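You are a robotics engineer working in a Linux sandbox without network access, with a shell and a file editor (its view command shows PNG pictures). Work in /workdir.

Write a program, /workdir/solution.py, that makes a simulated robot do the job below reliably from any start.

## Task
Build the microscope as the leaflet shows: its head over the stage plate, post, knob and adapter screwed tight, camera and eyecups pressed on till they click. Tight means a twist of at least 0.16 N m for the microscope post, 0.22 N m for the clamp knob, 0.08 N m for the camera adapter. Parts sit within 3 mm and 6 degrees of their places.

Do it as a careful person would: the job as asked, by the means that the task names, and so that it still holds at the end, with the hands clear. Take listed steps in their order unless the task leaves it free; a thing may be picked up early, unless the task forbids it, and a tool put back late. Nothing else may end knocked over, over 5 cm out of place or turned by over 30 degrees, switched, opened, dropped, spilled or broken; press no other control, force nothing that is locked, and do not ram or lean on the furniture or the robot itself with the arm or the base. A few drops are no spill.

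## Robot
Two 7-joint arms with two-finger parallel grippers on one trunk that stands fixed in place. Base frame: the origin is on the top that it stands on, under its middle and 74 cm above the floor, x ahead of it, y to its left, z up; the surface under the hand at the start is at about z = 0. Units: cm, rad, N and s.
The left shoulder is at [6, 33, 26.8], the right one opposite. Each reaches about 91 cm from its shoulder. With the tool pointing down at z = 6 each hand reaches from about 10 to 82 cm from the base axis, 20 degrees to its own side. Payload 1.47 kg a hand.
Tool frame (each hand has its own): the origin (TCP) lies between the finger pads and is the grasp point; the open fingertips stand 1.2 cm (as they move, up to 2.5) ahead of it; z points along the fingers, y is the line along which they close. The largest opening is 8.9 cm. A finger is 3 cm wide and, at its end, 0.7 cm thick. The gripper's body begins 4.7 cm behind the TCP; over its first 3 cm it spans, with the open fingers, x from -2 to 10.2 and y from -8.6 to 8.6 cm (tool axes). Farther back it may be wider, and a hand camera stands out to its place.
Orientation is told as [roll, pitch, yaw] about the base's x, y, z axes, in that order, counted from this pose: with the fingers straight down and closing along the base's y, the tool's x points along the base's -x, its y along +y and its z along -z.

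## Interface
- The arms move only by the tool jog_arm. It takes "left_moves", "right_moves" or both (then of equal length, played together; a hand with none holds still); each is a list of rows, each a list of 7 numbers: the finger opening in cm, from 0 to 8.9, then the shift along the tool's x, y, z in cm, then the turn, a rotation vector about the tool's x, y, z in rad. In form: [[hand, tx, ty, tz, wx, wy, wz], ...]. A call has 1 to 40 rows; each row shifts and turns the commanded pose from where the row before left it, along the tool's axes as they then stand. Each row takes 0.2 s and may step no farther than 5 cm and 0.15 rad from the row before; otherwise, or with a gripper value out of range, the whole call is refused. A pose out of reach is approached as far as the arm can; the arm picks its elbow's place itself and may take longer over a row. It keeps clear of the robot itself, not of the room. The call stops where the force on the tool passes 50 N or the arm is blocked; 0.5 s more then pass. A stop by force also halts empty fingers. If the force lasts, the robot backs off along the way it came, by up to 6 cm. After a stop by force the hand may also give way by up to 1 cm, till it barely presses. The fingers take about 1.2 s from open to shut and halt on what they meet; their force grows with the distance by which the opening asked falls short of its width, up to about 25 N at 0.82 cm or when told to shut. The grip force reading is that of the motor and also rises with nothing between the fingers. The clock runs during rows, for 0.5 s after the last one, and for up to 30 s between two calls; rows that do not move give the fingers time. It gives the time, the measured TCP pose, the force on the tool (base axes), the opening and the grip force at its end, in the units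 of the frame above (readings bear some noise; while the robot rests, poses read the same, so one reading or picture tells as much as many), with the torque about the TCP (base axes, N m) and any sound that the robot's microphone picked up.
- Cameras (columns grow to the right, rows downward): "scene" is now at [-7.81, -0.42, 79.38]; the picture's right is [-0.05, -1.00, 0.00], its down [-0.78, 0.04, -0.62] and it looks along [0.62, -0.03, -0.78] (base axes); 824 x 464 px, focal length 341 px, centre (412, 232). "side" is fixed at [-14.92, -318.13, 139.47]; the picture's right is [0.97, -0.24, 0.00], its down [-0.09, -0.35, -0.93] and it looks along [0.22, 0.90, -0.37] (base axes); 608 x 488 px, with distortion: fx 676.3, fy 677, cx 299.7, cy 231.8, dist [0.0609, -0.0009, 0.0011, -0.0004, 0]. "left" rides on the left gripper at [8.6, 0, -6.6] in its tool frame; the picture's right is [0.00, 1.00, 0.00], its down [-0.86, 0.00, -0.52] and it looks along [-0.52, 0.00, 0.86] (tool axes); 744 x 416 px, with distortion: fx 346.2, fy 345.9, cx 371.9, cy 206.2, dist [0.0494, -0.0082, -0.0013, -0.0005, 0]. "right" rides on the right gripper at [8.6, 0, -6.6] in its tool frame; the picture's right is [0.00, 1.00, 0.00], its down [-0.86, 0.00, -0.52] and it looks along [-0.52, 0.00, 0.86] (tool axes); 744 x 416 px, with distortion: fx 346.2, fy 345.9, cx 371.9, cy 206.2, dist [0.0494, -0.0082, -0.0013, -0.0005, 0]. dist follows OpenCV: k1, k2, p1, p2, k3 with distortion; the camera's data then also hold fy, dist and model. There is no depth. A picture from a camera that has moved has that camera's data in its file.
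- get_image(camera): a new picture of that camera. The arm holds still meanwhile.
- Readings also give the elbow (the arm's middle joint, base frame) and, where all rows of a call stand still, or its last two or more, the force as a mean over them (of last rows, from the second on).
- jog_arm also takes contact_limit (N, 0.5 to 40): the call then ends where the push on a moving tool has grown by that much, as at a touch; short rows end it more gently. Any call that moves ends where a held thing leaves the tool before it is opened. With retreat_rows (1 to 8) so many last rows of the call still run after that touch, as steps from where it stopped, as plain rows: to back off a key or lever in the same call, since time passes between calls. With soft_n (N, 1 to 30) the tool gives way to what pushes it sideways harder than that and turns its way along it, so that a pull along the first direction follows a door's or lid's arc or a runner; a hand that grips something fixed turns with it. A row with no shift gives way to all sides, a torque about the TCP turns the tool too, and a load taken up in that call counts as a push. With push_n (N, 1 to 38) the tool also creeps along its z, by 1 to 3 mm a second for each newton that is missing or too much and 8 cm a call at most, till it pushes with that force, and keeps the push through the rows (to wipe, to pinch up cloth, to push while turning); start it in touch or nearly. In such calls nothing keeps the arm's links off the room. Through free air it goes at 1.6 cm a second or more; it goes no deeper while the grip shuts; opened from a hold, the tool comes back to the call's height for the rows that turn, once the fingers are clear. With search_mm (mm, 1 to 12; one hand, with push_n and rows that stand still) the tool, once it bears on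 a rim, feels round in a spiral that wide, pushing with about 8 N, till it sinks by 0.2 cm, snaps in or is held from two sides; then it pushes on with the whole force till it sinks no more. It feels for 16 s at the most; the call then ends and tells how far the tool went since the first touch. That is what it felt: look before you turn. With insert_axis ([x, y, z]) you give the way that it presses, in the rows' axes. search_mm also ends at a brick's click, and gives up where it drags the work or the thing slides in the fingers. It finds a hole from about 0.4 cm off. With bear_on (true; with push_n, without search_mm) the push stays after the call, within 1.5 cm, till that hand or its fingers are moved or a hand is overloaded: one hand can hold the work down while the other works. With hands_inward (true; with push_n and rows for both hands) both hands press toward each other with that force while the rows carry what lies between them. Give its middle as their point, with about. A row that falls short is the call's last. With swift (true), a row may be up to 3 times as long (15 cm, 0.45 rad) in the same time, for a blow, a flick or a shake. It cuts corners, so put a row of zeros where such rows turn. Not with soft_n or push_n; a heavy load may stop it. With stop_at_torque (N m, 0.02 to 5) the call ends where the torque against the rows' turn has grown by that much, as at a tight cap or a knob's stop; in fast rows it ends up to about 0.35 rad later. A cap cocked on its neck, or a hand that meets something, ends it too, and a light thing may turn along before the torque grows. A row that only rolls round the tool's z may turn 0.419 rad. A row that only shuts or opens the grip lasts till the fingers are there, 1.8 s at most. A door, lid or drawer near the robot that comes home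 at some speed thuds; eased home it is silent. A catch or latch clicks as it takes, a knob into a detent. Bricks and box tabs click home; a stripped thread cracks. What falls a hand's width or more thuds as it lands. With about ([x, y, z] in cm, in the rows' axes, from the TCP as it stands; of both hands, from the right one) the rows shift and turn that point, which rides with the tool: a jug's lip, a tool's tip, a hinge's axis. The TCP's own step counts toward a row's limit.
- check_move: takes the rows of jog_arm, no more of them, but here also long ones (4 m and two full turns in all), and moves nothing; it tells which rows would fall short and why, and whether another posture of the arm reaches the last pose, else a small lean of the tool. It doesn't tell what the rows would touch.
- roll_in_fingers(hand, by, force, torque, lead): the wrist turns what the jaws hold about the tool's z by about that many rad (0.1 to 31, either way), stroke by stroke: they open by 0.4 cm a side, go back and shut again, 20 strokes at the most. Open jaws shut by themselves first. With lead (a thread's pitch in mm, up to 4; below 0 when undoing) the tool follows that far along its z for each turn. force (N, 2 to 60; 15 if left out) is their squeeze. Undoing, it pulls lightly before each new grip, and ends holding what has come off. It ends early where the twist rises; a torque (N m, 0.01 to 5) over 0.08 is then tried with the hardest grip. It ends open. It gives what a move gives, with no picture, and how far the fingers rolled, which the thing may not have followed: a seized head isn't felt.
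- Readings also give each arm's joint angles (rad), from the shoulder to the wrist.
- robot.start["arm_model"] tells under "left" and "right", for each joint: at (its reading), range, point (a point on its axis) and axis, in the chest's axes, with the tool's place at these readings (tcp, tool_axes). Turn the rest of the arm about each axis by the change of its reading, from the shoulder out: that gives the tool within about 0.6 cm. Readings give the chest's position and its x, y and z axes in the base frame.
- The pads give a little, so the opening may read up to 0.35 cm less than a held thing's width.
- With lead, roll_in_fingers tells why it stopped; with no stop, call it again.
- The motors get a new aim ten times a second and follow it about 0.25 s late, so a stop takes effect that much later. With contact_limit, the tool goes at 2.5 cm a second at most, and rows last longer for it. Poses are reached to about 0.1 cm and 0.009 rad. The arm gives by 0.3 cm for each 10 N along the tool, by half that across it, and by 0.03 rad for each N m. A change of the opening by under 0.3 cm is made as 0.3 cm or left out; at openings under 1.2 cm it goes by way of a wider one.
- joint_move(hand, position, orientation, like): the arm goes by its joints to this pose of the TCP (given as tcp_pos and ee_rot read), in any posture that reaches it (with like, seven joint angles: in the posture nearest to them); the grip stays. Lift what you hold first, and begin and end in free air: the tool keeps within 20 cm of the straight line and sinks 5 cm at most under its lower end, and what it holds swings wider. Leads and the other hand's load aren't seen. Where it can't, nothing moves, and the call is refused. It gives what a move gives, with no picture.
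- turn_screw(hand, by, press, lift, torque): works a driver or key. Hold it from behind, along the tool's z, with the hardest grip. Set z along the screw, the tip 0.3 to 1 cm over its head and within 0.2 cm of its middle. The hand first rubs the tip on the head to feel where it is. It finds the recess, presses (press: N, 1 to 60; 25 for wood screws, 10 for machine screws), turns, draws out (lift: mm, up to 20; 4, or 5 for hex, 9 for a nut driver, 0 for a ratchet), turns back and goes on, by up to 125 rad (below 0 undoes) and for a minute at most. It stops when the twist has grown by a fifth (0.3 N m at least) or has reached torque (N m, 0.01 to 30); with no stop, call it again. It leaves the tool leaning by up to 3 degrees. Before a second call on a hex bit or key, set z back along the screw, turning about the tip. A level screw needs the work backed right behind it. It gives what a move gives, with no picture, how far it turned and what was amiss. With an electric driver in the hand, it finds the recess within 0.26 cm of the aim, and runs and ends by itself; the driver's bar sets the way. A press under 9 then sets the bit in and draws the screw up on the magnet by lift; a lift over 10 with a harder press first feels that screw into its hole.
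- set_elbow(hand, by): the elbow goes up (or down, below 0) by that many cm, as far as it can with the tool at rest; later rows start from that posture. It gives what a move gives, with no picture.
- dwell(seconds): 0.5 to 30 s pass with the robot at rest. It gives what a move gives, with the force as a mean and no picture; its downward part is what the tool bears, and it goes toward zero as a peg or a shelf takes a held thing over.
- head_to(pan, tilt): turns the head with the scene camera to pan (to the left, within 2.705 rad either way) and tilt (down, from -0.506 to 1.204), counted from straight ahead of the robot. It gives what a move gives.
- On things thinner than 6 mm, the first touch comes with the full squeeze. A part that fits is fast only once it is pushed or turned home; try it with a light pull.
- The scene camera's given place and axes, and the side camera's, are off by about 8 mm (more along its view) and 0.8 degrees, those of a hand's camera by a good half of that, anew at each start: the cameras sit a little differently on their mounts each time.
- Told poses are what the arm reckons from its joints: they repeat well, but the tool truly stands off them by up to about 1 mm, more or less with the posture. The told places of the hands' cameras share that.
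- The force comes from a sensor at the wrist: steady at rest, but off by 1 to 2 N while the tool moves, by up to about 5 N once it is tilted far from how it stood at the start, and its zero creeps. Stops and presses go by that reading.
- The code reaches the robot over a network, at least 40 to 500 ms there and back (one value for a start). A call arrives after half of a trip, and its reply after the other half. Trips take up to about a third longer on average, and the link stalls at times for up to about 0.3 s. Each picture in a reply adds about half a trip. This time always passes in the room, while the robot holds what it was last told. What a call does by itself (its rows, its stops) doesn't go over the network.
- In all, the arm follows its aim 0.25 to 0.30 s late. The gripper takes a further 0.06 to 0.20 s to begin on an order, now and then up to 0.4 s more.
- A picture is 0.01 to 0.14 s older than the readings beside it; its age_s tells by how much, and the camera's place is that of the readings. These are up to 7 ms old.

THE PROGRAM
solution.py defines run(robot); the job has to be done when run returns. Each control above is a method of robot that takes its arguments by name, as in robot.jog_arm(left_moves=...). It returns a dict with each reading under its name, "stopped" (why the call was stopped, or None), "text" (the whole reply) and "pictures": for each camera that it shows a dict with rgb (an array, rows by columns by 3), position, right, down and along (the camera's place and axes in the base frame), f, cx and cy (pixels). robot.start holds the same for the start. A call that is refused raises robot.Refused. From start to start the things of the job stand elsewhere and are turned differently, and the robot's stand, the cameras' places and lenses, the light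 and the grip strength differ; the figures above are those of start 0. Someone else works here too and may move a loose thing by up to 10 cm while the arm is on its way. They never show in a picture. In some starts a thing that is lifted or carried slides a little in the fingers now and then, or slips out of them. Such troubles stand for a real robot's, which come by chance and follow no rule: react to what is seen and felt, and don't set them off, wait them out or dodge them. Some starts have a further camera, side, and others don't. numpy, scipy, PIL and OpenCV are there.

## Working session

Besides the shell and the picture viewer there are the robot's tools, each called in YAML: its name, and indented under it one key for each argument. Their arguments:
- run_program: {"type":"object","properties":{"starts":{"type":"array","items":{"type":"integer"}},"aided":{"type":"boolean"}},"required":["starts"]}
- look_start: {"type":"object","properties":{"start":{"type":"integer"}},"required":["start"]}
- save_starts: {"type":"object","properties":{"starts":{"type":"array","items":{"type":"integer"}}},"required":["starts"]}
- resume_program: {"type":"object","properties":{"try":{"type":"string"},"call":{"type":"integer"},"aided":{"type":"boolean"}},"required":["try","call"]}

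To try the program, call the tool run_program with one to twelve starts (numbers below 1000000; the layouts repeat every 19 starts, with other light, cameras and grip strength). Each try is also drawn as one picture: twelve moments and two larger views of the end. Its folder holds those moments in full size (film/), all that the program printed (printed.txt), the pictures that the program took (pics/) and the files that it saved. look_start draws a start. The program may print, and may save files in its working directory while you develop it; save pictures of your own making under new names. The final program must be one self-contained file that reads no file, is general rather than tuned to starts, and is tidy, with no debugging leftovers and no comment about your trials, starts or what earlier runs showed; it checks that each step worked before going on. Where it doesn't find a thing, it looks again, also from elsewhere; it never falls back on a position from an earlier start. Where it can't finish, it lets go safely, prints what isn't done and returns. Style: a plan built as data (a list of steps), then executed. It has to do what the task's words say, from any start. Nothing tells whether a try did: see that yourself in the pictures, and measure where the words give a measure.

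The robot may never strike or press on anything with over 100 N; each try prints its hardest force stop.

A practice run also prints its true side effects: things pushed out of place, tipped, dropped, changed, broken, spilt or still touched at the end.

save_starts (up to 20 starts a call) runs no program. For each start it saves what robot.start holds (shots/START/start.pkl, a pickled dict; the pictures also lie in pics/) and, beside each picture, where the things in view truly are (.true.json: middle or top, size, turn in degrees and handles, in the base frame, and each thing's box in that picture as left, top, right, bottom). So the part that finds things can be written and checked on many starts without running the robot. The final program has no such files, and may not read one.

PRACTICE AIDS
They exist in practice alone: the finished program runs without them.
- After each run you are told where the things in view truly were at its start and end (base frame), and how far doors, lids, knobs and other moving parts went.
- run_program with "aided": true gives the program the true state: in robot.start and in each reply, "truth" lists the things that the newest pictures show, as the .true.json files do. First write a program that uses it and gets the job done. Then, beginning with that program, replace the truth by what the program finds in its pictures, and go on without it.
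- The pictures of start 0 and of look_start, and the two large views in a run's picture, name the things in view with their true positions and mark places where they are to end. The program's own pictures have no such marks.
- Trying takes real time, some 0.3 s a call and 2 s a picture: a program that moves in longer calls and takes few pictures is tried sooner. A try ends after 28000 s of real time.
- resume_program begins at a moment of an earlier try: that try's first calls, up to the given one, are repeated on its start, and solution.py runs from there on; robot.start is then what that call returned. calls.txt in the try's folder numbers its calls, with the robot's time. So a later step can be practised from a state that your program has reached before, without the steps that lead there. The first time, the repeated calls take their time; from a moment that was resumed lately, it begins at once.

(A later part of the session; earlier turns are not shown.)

```bash
cd /workdir && cat src/g_grips.py src/h_plan.py
```

```text
# ---------------------------------------------------------------- grips

SPREADS = (1.4, 0.8)
APPROACH = 7.0
LIFT = 5.0
REGRIP_COST = 2.5


@dataclass(frozen=True, eq=False)
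class Grip:
    """The tool's pose in a part's frame, the part's width there, and how little the grip is liked.

    `roll` is the turn about the part's own axis that the closing fingers will take out.
    """
    T: np.ndarray
    width: float
    cost: float
    roll: float = 0.0

    @property
    def held(self):
        return turned(-Z * self.roll) @ self.T

    @property
    def axial(self):
        return self.T[2, 2] < -0.999


def pinch(width, lean, corner, x, z, cost=0.0, frame=np.eye(4)):
    """The two grips, camera ahead and behind, whose fingers lean from the z axis of a frame in the part by `lean`.

    They close along the frame's y. The point of the fingertips' edge that is `corner` off its middle (above 0: the
    upper side) lies at x and z.
    """
    T = frame @ pose((x, 0, z), spin(Y * lean) @ TOOL_DOWN) @ pose((-corner, 0, -fingertip(width)))
    return [Grip(T @ turned(Z * flip), width, cost) for flip in (0, PI)]


def round_grips(width, tip, low, leans, liked=0.0):
    """Grips on a round part from straight above, tips at height `tip`, and leaning, their low corner at `low`."""
    return [pinch(width, 0, 0, 0, tip, liked)[0],
            *(grip for lean in leans for grip in pinch(width, lean, -1.5, max(0.25, 1.4 - 1.7 * lean), low, 0.3 + lean))]


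def lamp_grips():
    """From above on the head and slanted on the foot, for the socket; the others free a lamp from a tight place."""
    grips = pinch(1.68, 0, 0, 1.9, 5.2, 1.0)
    for side in (turned(Z * PI / 2), turned(-Z * PI / 2)):
        for lean, z in ((0.5, 2.5), (0.65, 2.8), (0.8, 3.1), (0.95, 3.3)):
            grips += pinch(1.17, lean, 1.5, -0.42, z, 1.5 * abs(lean - 0.8), side)
        for x, shallow in ((-0.42, 1.0), (-0.15, 2.0), (0.12, 4.0)):
            for lean, corner, z, cost in ((1.0, 1.5, 1.6, 1), (1.3, 1.5, 3.3, 0), (1.3, 1.5, 1.8, 1), (PI / 2, 0, 2.1, 0),
                                          (PI / 2, 0, 3.3, 0.5), (PI / 2, 0, 0.3, 1), (1.85, -1.5, 0.6, 0),
                                          (1.85, -1.5, 1.9, 0.5), (2.2, -1.5, 0.9, 0.5), (2.2, -1.5, 2.2, 1)):
                grips += pinch(1.17, lean, corner, x, z, shallow + cost, side)
        for roll in (-0.35, 0.35):
            for lean, corner, z in ((1.3, 1.5, 3.3), (PI / 2, 0, 1.7), (1.85, -1.5, 0.6)):
                grips += [Grip(turned(Z * roll) @ grip.T, 1.5, 4.0, roll) for grip in pinch(1.5, lean, corner, -0.42, z, 0, side)]
        for lean, corner, z in ((1.2, 1.5, 7.0), (PI / 2, 0, 6.0), (1.95, -1.5, 5.0)):
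            grips += pinch(3.35, lean, corner, -0.45, z, 4.0, pose(X * 1.42) @ side)
    return grips


def focus_arm_grips():
    """Across the focus knobs, from the collar to the block's front, across the block's top, and across the collar."""
    grips = pinch(3.8, 0, 0, 3.25, 5.05, 3.0)
    for lean in (0, -0.3, 0.3, -0.6, 0.6):
        sin, cos, cost = math.sin(lean), math.cos(lean), 2 * abs(lean)
        grips += pinch(7.26, lean, 0, 3.25 - 1.5 * sin, 3.3 - 1.5 * cos, cost)
        grips += pinch(6.82, lean, 0, -1.3 * sin, 4.3 - 1.3 * cos, 1.0 + cost, pose(X * 1.45, spin(Z * PI / 2)))
    return grips + pinch(3.94, 0, 0, -0.3, 3.0, 3.0) + pinch(3.94, -0.5, 0, 0.1, 3.3, 3.0)


GRIPS = {
    'stage plate': [pinch(5.8, 0, 0, 0, 0.38)[0], *pinch(5.8, 0.2, -1.5, 1.2, 0.12, 2.0)],
    'lamp': lamp_grips(),
    'post': [pinch(2.49, 0, 0, 0, 13.6)[0],
             *(grip for lean in (0.75, 0.9, 1.05, 1.2) for deep, cost in ((1.4, 0), (1.05, 1.0))
               for grip in pinch(2.49, lean, 1.5, -deep, 10.5, cost + abs(lean - 0.9)))],
    'sleeve': [pinch(3.34, 0, 0, 0, 8.0, 1.0)[0],
               *(grip for lean in (0.65, 0.8, 1.0, 1.2)
                 for grip in pinch(3.34, lean, 0, -1.3 * math.sin(lean), 8.6 - 1.3 * math.cos(lean), lean))],
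    'focus arm': focus_arm_grips(),
    'knob': round_grips(3.56, 0.4, 0.15, (0.25, 0.5, 0.8)),
    'head': [grip for lean in (0, -0.25, -0.5) for grip in pinch(5.8, lean, 0, -0.6, 5.4, 2 * abs(lean))],
    'adapter': round_grips(3.4, 0.6, 0.3, (0.25, 0.5, 0.8)),
    'camera': round_grips(3.94, 0.7, 0.4, (0.25, 0.5, 0.8)),
    'eyepiece': round_grips(3.08, 2.1, 2.0, (0.5, 0.65, 0.8, 0.95, 1.1), 1.0),
    'eyecup': round_grips(3.44, 0.2, 0.15, (0.5, 0.65, 0.8, 0.95, 1.1), 1.0),
}


def alike(kind, T):
    """The poses in which a part looks the same as at T."""
    return np.array([T @ turned(Z * yaw) for yaw in (np.arange(24) * PI / 12 if kind in ROUND else [0.0])])


def backed(tools, distance):
    return tools @ pose((0, 0, -distance))


@dataclass
class Access:
    """For each of several tool poses: its cost, the opening to come and go with, and the postures short of it."""
    cost: np.ndarray
    opening: np.ndarray
    open_joints: np.ndarray
    shut_joints: np.ndarray


def access(bench, hands, tools, width, lead, but):
    """How each hand gets at tool poses: with open fingers along the tool, and with a part along the vector `lead`."""
    def least_room(poses, opening):
        return bench.gripper_room(np.concatenate(poses), opening, but).reshape(len(poses), -1).min(0)

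    openings = np.minimum(width + np.array(SPREADS), WIDE_OPEN)
    index = np.flatnonzero(tools[:, 2, 2] < 0.1)
    index = index[least_room([tools[index]], width) > -0.06] if len(index) else index
    opening = np.zeros(len(tools))
    results = [Access(np.full(len(tools), np.inf), opening, *np.zeros((2, len(tools), 7))) for _ in hands]
    if len(index):
        near = tools[index]
        opened = np.array([least_room([backed(near, d) for d in (0, 1, 2.2, 4, APPROACH)], o) for o in openings])
        shut = least_room([shifted(near, s * lead) for s in np.linspace(0, 1, 3 + int(np.linalg.norm(lead) / 2.5))], width)
        ends = np.minimum(least_room([backed(near, APPROACH)], openings[0]), least_room([shifted(near, lead)], width))
        squeeze = np.where(opened > 0.03, 1.5 * ramp(opened, 0.8, 0.03) + np.array([[0], [0.7]]), np.inf)
        tight = squeeze.min(0) + 2 * ramp(shut, 0.1, -0.06) + ramp(ends, 2, 0.7)
        opening[index] = openings[squeeze.argmin(0)]
        free = np.isfinite(tight) & (shut > -0.06) & (ends > 0.7)
        index, tight = index[free], tight[free]
    for hand, result in zip(hands, results) if len(index) else ():
        joints, cost = bench.postures(hand, tools[index])
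        result.open_joints[index], open_cost = bench.postures(hand, backed(tools[index], APPROACH), joints)
        result.shut_joints[index], shut_cost = bench.postures(hand, shifted(tools[index], lead), joints)
        result.cost[index] = tight + np.max([cost, open_cost, shut_cost], 0)
    return results


def grip_costs(bench, kind, poses, lead, grips, but):
    """The cost of holding a part at each of the poses, as an array over grips, hands and poses."""
    variants = np.concatenate([alike(kind, T) for T in poses])
    costs, widths = np.zeros((len(grips), 2, len(poses))), np.array([grip.width for grip in grips])
    for width in np.unique(widths):
        same = np.flatnonzero(widths == width)
        results = access(bench, bench.hands, np.concatenate([variants @ grips[i].T for i in same]), width, lead, but)
        for h, result in enumerate(results):
            costs[same, h] = result.cost.reshape(len(same), len(poses), -1).min(-1)
    return costs + np.array([grip.cost / 2 for grip in grips])[:, None, None]


def free_poses(bench, thing, spot_count=12):
    """Poses on level ground, with room around them, at which a part can be put down; and how cramped each is."""
    kind, mat, base = thing.kind, bench.one('mat'), bench.one('base')
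    solids = bench.solids([thing, mat, base]) + base.solids()[1:]
    spots = apply(mat.T, [(x, y, 0) for x in np.arange(-16.5, 13, 1.5) for y in np.arange(-45, 46, 1.5)])[:, :2]
    around = spots[:, None] + 2.9 * np.array([(1, 1), (1, -1), (-1, 1), (-1, -1)])
    spots = np.c_[spots, bench.ground(spots)][np.ptp(bench.ground(around), axis=1) == 0]
    room = clearance(solids, (spots + 0.3 * Z)[:, None], np.zeros(1), 9.0)
    worth, poses = np.where(room > 3, room - 0.08 * np.linalg.norm(spots[:, :2] - (50, 0), axis=1), -np.inf), []
    while spot_count and np.isfinite(worth).any():
        spot, spot_count = spots[worth.argmax()], spot_count - 1
        worth[np.linalg.norm(spots - spot, axis=1) < 6] = -np.inf
        poses += [pose(spot) @ turned(Z * yaw) @ rest for rest in staging_rests(kind)
                  for yaw in ([0.0] if kind in ROUND and abs(rest[2, 2]) > 0.9 else np.arange(12) * PI / 6)]
    poses = np.reshape([T for T in poses if kind in ROUND or T[2, :3] @ thing.T[2, :3] > -0.5], (-1, 4, 4))
    balls = model_balls(kind)
    footprints = carried(balls, poses)[..., :2]
    heights = np.concatenate([bench.ground(footprints + 0.9 * np.array(d)) for d in ((1, 1), (-1, -1))], 1)
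    room = clearance(solids, carried(balls, poses), balls[:, 3], 5.0)
    fits = (np.ptp(heights, axis=1) == 0) & (room > 0.9)
    return poses[fits], 2 * ramp(room[fits], 5, 0.9)


@dataclass
class Leg:
    """A leg of a part's way: the hand and grip that take it, and the pose that it is brought to, in a seat or free."""
    cost: float
    thing: Thing
    hand: Hand = None
    grip: Grip = None
    T: np.ndarray = None
    in_seat: bool = False


def way_out(thing):
    """The straight way on which a part is lifted from where it is."""
    return thing.T[:3, 2] * (thing.sunk + 1.5) if thing.sunk else LIFT * Z


def taking_costs(bench, thing, but=()):
    return grip_costs(bench, thing.kind, [thing.T], way_out(thing), GRIPS[thing.kind], [thing, *but])[..., 0]


def best_leg(bench, thing, costs, poses, seat_count):
    """The leg of least cost, from an array over grips, hands and poses; the first poses are those in the seat."""
    grip, hand, index = np.unravel_index(costs.argmin(), costs.shape)
    return Leg(costs.min(), thing, bench.hands[hand], GRIPS[thing.kind][grip], poses[index], index < seat_count)


def leg_to_a_stop(bench, thing, leaving=None, seat_stops=()):
    """The first leg of the best way on which a part is put down for new grips.

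    `leaving` holds the cost of each grip and hand at the seat; without it, the way ends at the first stop.
    """
    grips, taking = GRIPS[thing.kind], taking_costs(bench, thing)
    poses, cramped = free_poses(bench, thing)
    poses, cramped = [*seat_stops, *poses], np.r_[np.ones(len(seat_stops)), cramped] + REGRIP_COST
    if not np.isfinite(taking).any() or not poses:
        return Leg(np.inf, thing)
    liked = [i for i, grip in enumerate(grips) if leaving is not None and grip.cost <= 1 and grip.T[2, 2] < -0.5]
    used = sorted({*np.argsort(taking.min(1))[:5], *liked})
    there = np.full((*taking.shape, len(poses)), np.inf)
    there[used] = grip_costs(bench, thing.kind, poses, LIFT * Z, [grips[i] for i in used], [thing])
    onward, exits = there + cramped, leaving
    for _ in range(0 if leaving is None else 3):
        onward = there + cramped + (there + exits[..., None]).min((0, 1))
        exits = np.minimum(leaving, onward.min(-1))
    return best_leg(bench, thing, taking[..., None] + onward, poses, len(seat_stops))


def leg_to_make_room(bench, things):
    """The best leg that moves aside a loose part which hinders the fingers at the things; its cost is net of the gain."""
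    hindered = min(20.0, *(taking_costs(bench, thing).min() for thing in things))
    legs = [Leg(np.inf, things[0])]
    for thing in things if hindered > 5 else ():
        for other in bench.loose():
            if other is not thing and np.linalg.norm(other.middle() - thing.middle()) < 17:
                gain = hindered - taking_costs(bench, thing, [other]).min()
                if gain > 3:
                    legs.append(leg_to_a_stop(bench, other))
                    legs[-1].cost -= gain + REGRIP_COST
    return min(legs, key=lambda leg: leg.cost)


def next_leg(bench, things, goal, lead, axial):
    """The next leg in bringing one of the things to a seat; with `axial`, the last grip must lie along its axis."""
    kind = things[0].kind
    leaving = grip_costs(bench, kind, [goal], lead, GRIPS[kind], things)[..., 0]
    leaving[[axial and not grip.axial for grip in GRIPS[kind]]] = np.inf
    legs = [best_leg(bench, thing, (taking_costs(bench, thing) + leaving)[..., None], [goal], 1) for thing in things]
    if min(leg.cost for leg in legs) > 7:
        clearing = leg_to_make_room(bench, things)
        if clearing.cost < 0:
            return clearing
        seat_stops = [goal @ turned(Z * k * PI / 2) for k in (1, 2, 3) if kind == 'lamp']
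        legs += [leg_to_a_stop(bench, thing, leaving, seat_stops) for thing in things]
    return min(legs, key=lambda leg: leg.cost)

# ---------------------------------------------------------------- the plan


@dataclass(frozen=True, eq=False)
class Step:
    """A part goes to the pose `seat` in the frame of its host, the last `depth` cm of the way along its own axis."""
    name: str
    kind: str
    host: str
    seat: np.ndarray
    depth: float
    join: str
    torque: float = 0.0


SIDES = (('left', 1), ('right', -1))
PLAN = [
    Step('stage plate', 'stage plate', 'base', pose((STAGE_X, 0, BASE_TOP)), 0.3, 'rest'),
    *(Step(f'{side} lamp', 'lamp', 'base', pose((STAGE_X, s * SOCKET_Y, BASE_TOP), spin(-s * Z * PI / 2)), 1.4, 'push')
      for side, s in SIDES),
    Step('post', 'post', 'base', pose((STUD_X, 0, BASE_TOP)), 1.15, 'screw', 0.16),
    Step('sleeve', 'sleeve', 'post', pose(), 18.05, 'rest'),
    Step('focus arm', 'focus arm', 'post', pose((0, 0, 11.0)), 7.05, 'rest'),
    Step('clamp knob', 'knob', 'post', pose((0, 0, 17.0)), 1.05, 'screw', 0.22),
    Step('head', 'head', 'focus arm', pose((8.42, 0, -2.2)), 4.0, 'rest'),
    Step('camera adapter', 'adapter', 'head', pose((0, 0, 8.8)), 0.8, 'screw', 0.08),
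    Step('camera', 'camera', 'camera adapter', pose((0, 0, 2.9)), 0.88, 'click'),
    *(Step(f'{side} eyepiece', 'eyepiece', 'head', BRIDGE @ pose((0, s * TUBE_Y, TUBE_END - 1.8)), 1.8, 'rest')
      for side, s in SIDES),
    *(Step(f'{side} eyecup', 'eyecup', f'{side} eyepiece', pose((0, 0, 4.37)), 0.63, 'click') for side, s in SIDES),
]
```

```bash
cd /workdir && cat src/i_lookout.py src/j_job.py
```

```text
# ---------------------------------------------------------------- looking

SEEKING_ORDER = ('head', 'focus arm', 'sleeve', 'post', 'camera', 'knob', 'stage plate', 'eyepiece', 'eyepiece',
                 'adapter', 'lamp', 'lamp', 'eyecup', 'eyecup')
SEEN, WELL_SEEN = 0.2, 0.32


class Lookout:
    """Takes the hand cameras to where they see well, and keeps the bench's poses up to date."""

    def __init__(self, bench):
        self.bench = bench

    def look_along(self, hand, target, distance, heading, dip):
        """A view from about the given direction, or None."""
        changes = [(turn, -rise) for turn in (0, 0.3, -0.3, 0.6, -0.6) for rise in (0, 0.1, 0.2)]
        tools = [vantage(target, distance, heading + turn, dip + sink) for turn, sink in changes]
        index = self.bench.go_to_any(hand, tools, np.abs(changes) @ (6, 10))
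        return None if index is None else hand.look()

    def look_at(self, hand, thing, earlier=(), distance=18.0):
        """A view of a thing from a free side, unlike the sides that the `earlier` eyes see it from."""
        middle, others = thing.middle(), self.bench.solids([thing])
        points = apply(thing.T, hull_points(thing.kind)[::9])
        distance += 0.5 * np.linalg.norm(np.ptp(points, axis=0))
        tools = [vantage(middle, distance + farther, heading, dip) for farther in (0, 7)
                 for heading in np.arange(12) * PI / 6 for dip in (0.6, 0.8, 1.0, 1.25)]
        costs = []
        for tool in tools:
            eye = (tool @ CAMERA_MOUNT)[:3, 3]
            hidden = first_hit(others, eye, unit(points - eye))[0] < np.linalg.norm(points - eye, axis=1) - 0.5
            alike_view = sum(ramp(angle_between(eye - middle, other - middle), 0.9, 0.2) for other in earlier)
            costs.append(8 * hidden.mean() + 4 * alike_view + 0.2 * np.linalg.norm(eye - middle))
        if self.bench.go_to_any(hand, tools, np.array(costs)) is None:
            raise Trouble(f'the {hand.side} hand finds no view of the {thing.kind}')
        return hand.look()

    def look_twice(self, hand, thing):
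        first = self.look_at(hand, thing)
        return [first, self.look_at(hand, thing, [first.eye])]

    def sweep(self, hand):
        """Views of the hand's half of the bench."""
        side, mat = hand.outward, self.bench.one('mat').T
        stations = ((0, 24, 38, side * PI / 2, 1.3), (-12, 24, 36, PI, 1.2), (0, 26, 38, -side * PI / 2, 1.3),
                    (10, 22, 34, 0, 1.15))
        views = [self.look_along(hand, apply(mat, (x, side * y + 2, 0)), *rest) for x, y, *rest in stations]
        return [view for view in views if view]

    def whole_chart(self, views):
        middle = self.bench.one('mat').T[:2, 3]
        return Chart(views, middle + (-30, -42), middle + (25, 50), 0.25, self.bench.ground)

    def survey(self, scene):
        """Finds the base, calibrates both hand cameras on it, and finds the leaflet and the parts."""
        bench = self.bench
        scene.set_white(white_of([scene]))
        base = pose(seek_base([scene], (25, -45), (80, 45), 0.5)[1][:3, 3])
        mat = shifted(base, -Z * MAT_TOP)
        bench.set_room(mat)
        bench.things = [Thing('mat', mat), Thing('base', base, True)]
        bench.unseen = [block('white', (-27, 24), (-42, 48), (0, 13), T=mat),
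                        *(s.moved(pose((mat[0, 3] - 25, y, 0))) for y in (-4, 4) for s in MODELS['leaflet'])]
        views = []
        for hand in sorted(bench.hands, key=lambda hand: abs(hand.T[1, 3] - mat[1, 3])):
            bench.give_way_to(hand)
            headings = (-hand.outward * PI / 2, PI, hand.outward * PI / 2)
            own = [view for heading in headings if (view := self.look_along(hand, apply(mat, 2 * Z), 28, heading, 1.3))]
            base, strength = calibrate(hand, own, base)
            if strength < 0.4:
                raise Trouble('the base is not to be seen')
            views += own + self.sweep(hand)
        base = pose((*base[:2, 3], MAT_TOP), spin(Z * yaw_of(base)))
        mat = shifted(base, -Z * MAT_TOP)
        bench.built['base'] = Thing('base', base, True)
        bench.things = [Thing('mat', mat)]
        chart = self.whole_chart(views)
        known = [bench.built['base'], Thing('fixtures', mat), Thing('leaflet', find_leaflet(views, mat))]
        for kind in SEEKING_ORDER:
            strength, T = seek_part(bench, chart, kind, usual_rests(kind), known)
            note('found', kind, T[:3, 3], strength)
            known.append(Thing(kind, T))
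        bench.things, bench.unseen = bench.things + known, []

    def refit(self, thing, views):
        """Corrects a loose part's pose by close views; returns how well it is seen."""
        others = self.bench.solids([thing])
        if thing.sunk:
            T, strength = fit(views, MODELS[thing.kind], thing.T, freedom_on_ground(thing.kind, thing.T, 0.3, 0.5, 0.1, 0.1),
                              others, (8, 4, 2))
        else:
            T, strength = fit_on_ground(self.bench, views, thing.kind, thing.T, others, (8, 4, 2), 0.4)
        note('refit', thing.kind, (T - thing.T)[:3, 3], 'up', T[2, :3], strength)
        if strength >= SEEN:
            thing.T = T
        return strength

    def is_gone(self, thing, view):
        """Whether a view that should show a part shows that it is no longer in its place."""
        others = self.bench.solids([thing])
        if hidden_share(view, thing, others) > 0.6:
            return False
        T, strength = fit([view], MODELS[thing.kind], thing.T, np.array([0.3, 0.3, 0.3, 0.01, 0.01, 0.01]), others)
        note('there', thing.kind, (T - thing.T)[:3, 3], strength)
        return strength < 0.15 or np.linalg.norm(np.cross(T[:3, 3] - thing.T[:3, 3], unit(thing.middle() - view.eye))) > 0.4

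    def seek_near(self, thing, views, reach, rests):
        """How well a part is seen at its likeliest place within `reach` of where it was, and its pose there."""
        bench, middle = self.bench, thing.middle()[:2]
        known = [other for other in bench.things if other is not thing and other.kind != 'mat']
        strength, T = seek_part(bench, Chart(views, middle - reach, middle + reach, 0.25, bench.ground), thing.kind, rests, known, 6)
        note('seek', thing.kind, None if T is None else T[:3, 2:].T, strength)
        return strength, T

    def find_again(self, thing, hand):
        """Looks for a part that has moved or fallen: first around where it was, then over the whole bench."""
        bench, rests = self.bench, fallen_rests(thing.kind) + usual_rests(thing.kind) * (thing.kind == 'post')
        target = np.r_[thing.middle()[:2], 1.0]
        bench.unseen = [block('white', (-14, 14), (-14, 14), (0, 12), T=pose(target))]
        try:
            views = [view for heading in (PI, hand.outward * PI / 2, -hand.outward * PI / 2)
                     if (view := self.look_along(hand, target, 34, heading, 1.25))]
            strength, T = self.seek_near(thing, views, 17, rests) if views else (0.0, None)
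            if strength < WELL_SEEN:
                for sweeper in (hand, bench.other(hand)):
                    bench.give_way_to(sweeper)
                    views += self.sweep(sweeper)
                strength, T = self.seek_near(Thing(thing.kind, bench.one('mat').T), views, 48, rests)
        finally:
            bench.unseen = []
        if strength < SEEN:
            raise Trouble(f'the {thing.kind} is not to be found')
        thing.T, thing.sunk = T, 0.0

    def examine(self, hand, thing):
        """Finds a loose part's exact pose from two close views, and returns them."""
        for _ in range(2):
            self.bench.give_way_to(hand)
            views = self.look_twice(hand, thing)
            strength = self.refit(thing, views)
            if strength < 0.45 and not thing.sunk:
                other_strength, T = self.seek_near(thing, views, 13, fallen_rests(thing.kind))
                if other_strength > max(strength + 0.05, SEEN):
                    thing.T = T
                    strength = self.refit(thing, views)
            if strength >= SEEN:
                return views
            self.find_again(thing, hand)
        raise Trouble(f'the {thing.kind} is not seen clearly')

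    def refit_microscope(self, views, place, others=()):
        """Corrects the pose of all that is built so far, as one body, by its parts near a place."""
        bench, frame = self.bench, pose(place)
        near = [s.moved(inverse(frame)) for thing in bench.built.values() for s in thing.solids()]
        near = [s for s in near if s.distance(np.zeros(3)) < 12]
        loose = bench.solids([*bench.built.values(), bench.one('mat')])
        T, strength = fit(views, near, frame, np.array([0.3, 0.3, 0.08, 0.002, 0.002, 0.02]), [*loose, *others], (8, 4, 2))
        note('microscope', (T - frame)[:3, 3], yaw_of(T), strength)
        if strength >= SEEN:
            for thing in bench.built.values():
                thing.T = T @ inverse(frame) @ thing.T
        return strength

    def refit_load(self, hand, view):
        """Corrects how the held part sits between the fingers; returns how well it is seen.

        One view tells distance poorly, so a small change along the line of sight is not believed.
        """
        thing, grip = hand.load, hand.grip
        at, axes = grip[:3, 3], grip[:3, :3].T
        shifts = [np.r_[axis * size, 0, 0, 0] for axis, size in zip(axes, (0.3, 0.1, 0.3))]
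        turns = [np.r_[np.cross(at, axis), axis] * size for axis, size in zip(axes, (0.01, 0.06, 0.01))]
        was = view.tool @ inverse(grip)
        T, strength = fit([view], MODELS[thing.kind], was, np.transpose(shifts + turns), (), (12, 6, 3, 2))
        moved, sight = apply(T, at) - apply(was, at), unit(apply(was, at) - view.eye)
        T = shifted(T, -sight * (moved @ sight) * ramp(np.linalg.norm(moved), 0.45, 0.25))
        change = inverse(view.tool) @ T @ grip
        note('load', thing.kind, change[:3, 3], spin_vector(change[:3, :3]), 'sight', moved @ sight, strength)
        if strength >= SEEN:
            hand.grip = inverse(T) @ view.tool
        return strength

# ---------------------------------------------------------------- doing the job


class Job:
    """Carries the parts and joins them."""

    def __init__(self, robot):
        readings = dict(robot.start)
        self.hands = [Hand(robot, side, readings) for side in ('left', 'right')]
        self.bench = Bench(self.hands)
        self.lookout = Lookout(self.bench)

    # ---- carrying

    def come_near(self, hand, thing, T, grip, width, lead):
        """Takes a hand to where its straight way to a part's pose T begins; returns the variant of T that it chose."""
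        poses = alike(thing.kind, T)
        [result] = access(self.bench, [hand], poses @ grip, width, lead, [thing])
        joints = result.shut_joints if hand.load else result.open_joints
        cost = result.cost + 0.1 * np.abs(joints - hand.joints).sum(1)
        for index in np.argsort(cost)[:4]:
            if np.isfinite(cost[index]):
                if not hand.load:
                    hand.set_opening(result.opening[index])
                if self.bench.travel(hand, joints[index]):
                    hand.spread = result.opening[index] - width
                    return poses[index]
        raise Trouble(f'the {hand.side} hand finds no way with the {thing.kind}')

    def grasp(self, hand, thing, grip, views):
        """Grips a part that the views show."""
        thing.T = self.come_near(hand, thing, thing.T, grip.T, grip.width, way_out(thing))
        view = hand.look()
        if self.lookout.is_gone(thing, view):
            raise Trouble(f'the {thing.kind} is not where it was')
        self.lookout.refit(thing, [view, view, *views[-1:]])
        tool, opening = thing.T @ grip.T, hand.opening
        if not hand.move(backed(tool, 3.5), stride=1.0, contact_limit=6):
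            hand.move(tool, stride=0.5, contact_limit=6)
        miss = inverse(tool) @ hand.T
        note('descent', hand.readings['stopped'], miss[:3, 3], hand.reading('wrist_force'))
        if np.linalg.norm(miss[:3, 3]) < 0.5 and not self.lookout.is_gone(thing, hand.look()):
            hand.set_opening(0)
            note('width', hand.width, grip.width, hand.reading('wrist_force'), hand.reading('gripper_force'))
            if abs(hand.width - grip.width) < 0.6:
                hand.load, hand.load_width, hand.grip = thing, hand.width, grip.held @ pose(miss[:3, 3] * (1, 0, 1))
                return
        hand.set_opening(opening)
        hand.move(backed(tool, APPROACH), stride=1.2)
        raise Trouble(f'the fingers missed the {thing.kind}')

    def lift(self, hand):
        hand.move(shifted(hand.T, way_out(hand.load)), stride=0.8)
        hand.load.sunk = 0.0
        note('lifted', hand.readings['stopped'], hand.width, hand.reading('wrist_force'))

    def release(self, hand):
        hand.load.T = hand.T @ inverse(hand.grip)
        hand.load = None
        hand.set_opening(min(hand.load_width + hand.spread, WIDE_OPEN))
        hand.move(backed(hand.T, APPROACH), stride=1.2)

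    def put_down(self, hand, T):
        thing = hand.load
        T = self.come_near(hand, thing, T, hand.grip, hand.width, LIFT * Z)
        self.lookout.refit_load(hand, hand.look())
        hand.move(shifted(T, 0.6 * Z) @ hand.grip, stride=1.0)
        stopped = hand.move(shifted(T, -0.3 * Z) @ hand.grip, stride=0.1, contact_limit=2.5)
        hand.press(-Z, 1.5)
        note('put down', (stopped or '')[:20], (hand.T @ inverse(hand.grip) - T)[:3, 3], hand.reading('wrist_force'))
        self.release(hand)
        thing.T = T

    # ---- joining

    def seat_of(self, step):
        return self.bench.built[step.host].T @ step.seat

    def insert(self, hand, step, T):
        thing, lead = hand.load, T[:3, 2] * (step.depth + 1.5)
        variant = inverse(self.seat_of(step)) @ self.come_near(hand, thing, T, hand.grip, hand.width, lead)
        checkpoint(self, step.name + ' hover')
        view = hand.look()
        self.lookout.refit_load(hand, view)
        self.lookout.refit_microscope([view], T[:3, 3] + lead, [s.moved(view.tool @ inverse(hand.grip)) for s in MODELS[thing.kind]])
        goal = self.seat_of(step) @ variant
        axis = goal[:3, 2]

        def tool(height):
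            return shifted(goal, axis * height) @ hand.grip

        def offset():
            return (inverse(goal) @ hand.T @ inverse(hand.grip))[:3, 3]

        def rep(tag):
            note(tag, (hand.readings['stopped'] or '')[15:100], offset(), hand.reading('wrist_force'), hand.reading('wrist_torque'), hand.width, [l for l in hand.readings['text'].split('\n') if 'sound' in l or 'click' in l or 'rolled' in l])

        hand.move(tool(step.depth + 0.4), stride=0.5)
        rep('above')
        hand.move(tool(0), stride=0.2 if step.depth < 5 else 0.5, contact_limit=4, soft_n=1.5)
        rep('insert')
        hand.press(-axis, 3)
        rep('press')
        checkpoint(self, step.name + ' touch')
        if offset()[2] > max(0.3, 0.6 * step.depth) and step.join != 'click':
            hand.press(-axis, 8, search_mm=4)
            rep('search')
        if step.join == 'click':
            for force in (8, 14, 20, 28):
                hand.press(-axis, force, 5)
                rep(f'press {force}')
        if step.join == 'screw':
            hand.load = None
            for _ in range(3):
                hand.call('roll_in_fingers', hand=hand.side, by=31, force=25, torque=1.4 * step.torque, lead=1.5)
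                rep('roll')
                if hand.readings['stopped']:
                    break
            hand.load = thing
        self.release(hand)
        thing.T, thing.sunk = goal, step.depth

    def recover(self, trouble):
        for hand in self.hands:
            thing = hand.load
            if thing and isinstance(trouble, Dropped):
                thing.T, hand.load = hand.T @ inverse(hand.grip), None
                hand.move(shifted(hand.T, 4 * Z), stride=1.0, contact_limit=8)
                hand.set_opening(WIDE_OPEN)
                self.lookout.find_again(thing, hand)

    def install(self, step):
        bench = self.bench
        things, examined = bench.loose(step.kind), {}
        for _ in range(16):
            goal = self.seat_of(step)
            leg = next_leg(bench, things, goal, goal[:3, 2] * (step.depth + 1.5), step.join == 'screw')
            if not leg.cost < np.inf:
                raise Trouble(f'there is no way to carry the {step.kind}')
            hand, thing = leg.hand, leg.thing
            note('leg', thing.kind, hand.side, GRIPS[thing.kind].index(leg.grip), leg.cost, leg.T[:3, 3], leg.in_seat)
            try:
                if (hand, thing) not in examined:
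                    examined[hand, thing] = self.lookout.examine(hand, thing)
                    continue
                bench.give_way_to(hand)
                self.grasp(hand, thing, leg.grip, examined[hand, thing])
                self.lift(hand)
                examined = {}
                if leg.in_seat:
                    self.insert(hand, step, leg.T)
                else:
                    self.put_down(hand, leg.T)
            except Trouble as trouble:
                note('TROUBLE', trouble, hand.readings['stopped'])
                examined = {}
                self.recover(trouble)
                continue
            if leg.T is goal:
                break
            things = [thing] if thing in things and leg.cost > 0 else things
        else:
            raise Trouble('too many tries')
        views = self.lookout.look_twice(hand, thing)
        self.lookout.refit_microscope(views, thing.middle())
        thing.T = self.seat_of(step)
        T, strength = fit(views, MODELS[thing.kind], thing.T, freedom_on_ground(thing.kind, thing.T, 0.3, 0.3, 0.05, 0.1),
                          bench.solids([thing]))
        change = inverse(thing.T) @ T
        note('seated', step.name, change[:3, 3], spin_vector(change[:3, :3]), strength)
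        thing.T, thing.built = T, True
        bench.built[step.name] = thing


def run(robot):
    job = Job(robot)
    job.lookout.survey(View(robot.start['pictures']['scene']))
    for step in PLAN:
        checkpoint(job, step.name)
        job.install(step)
```

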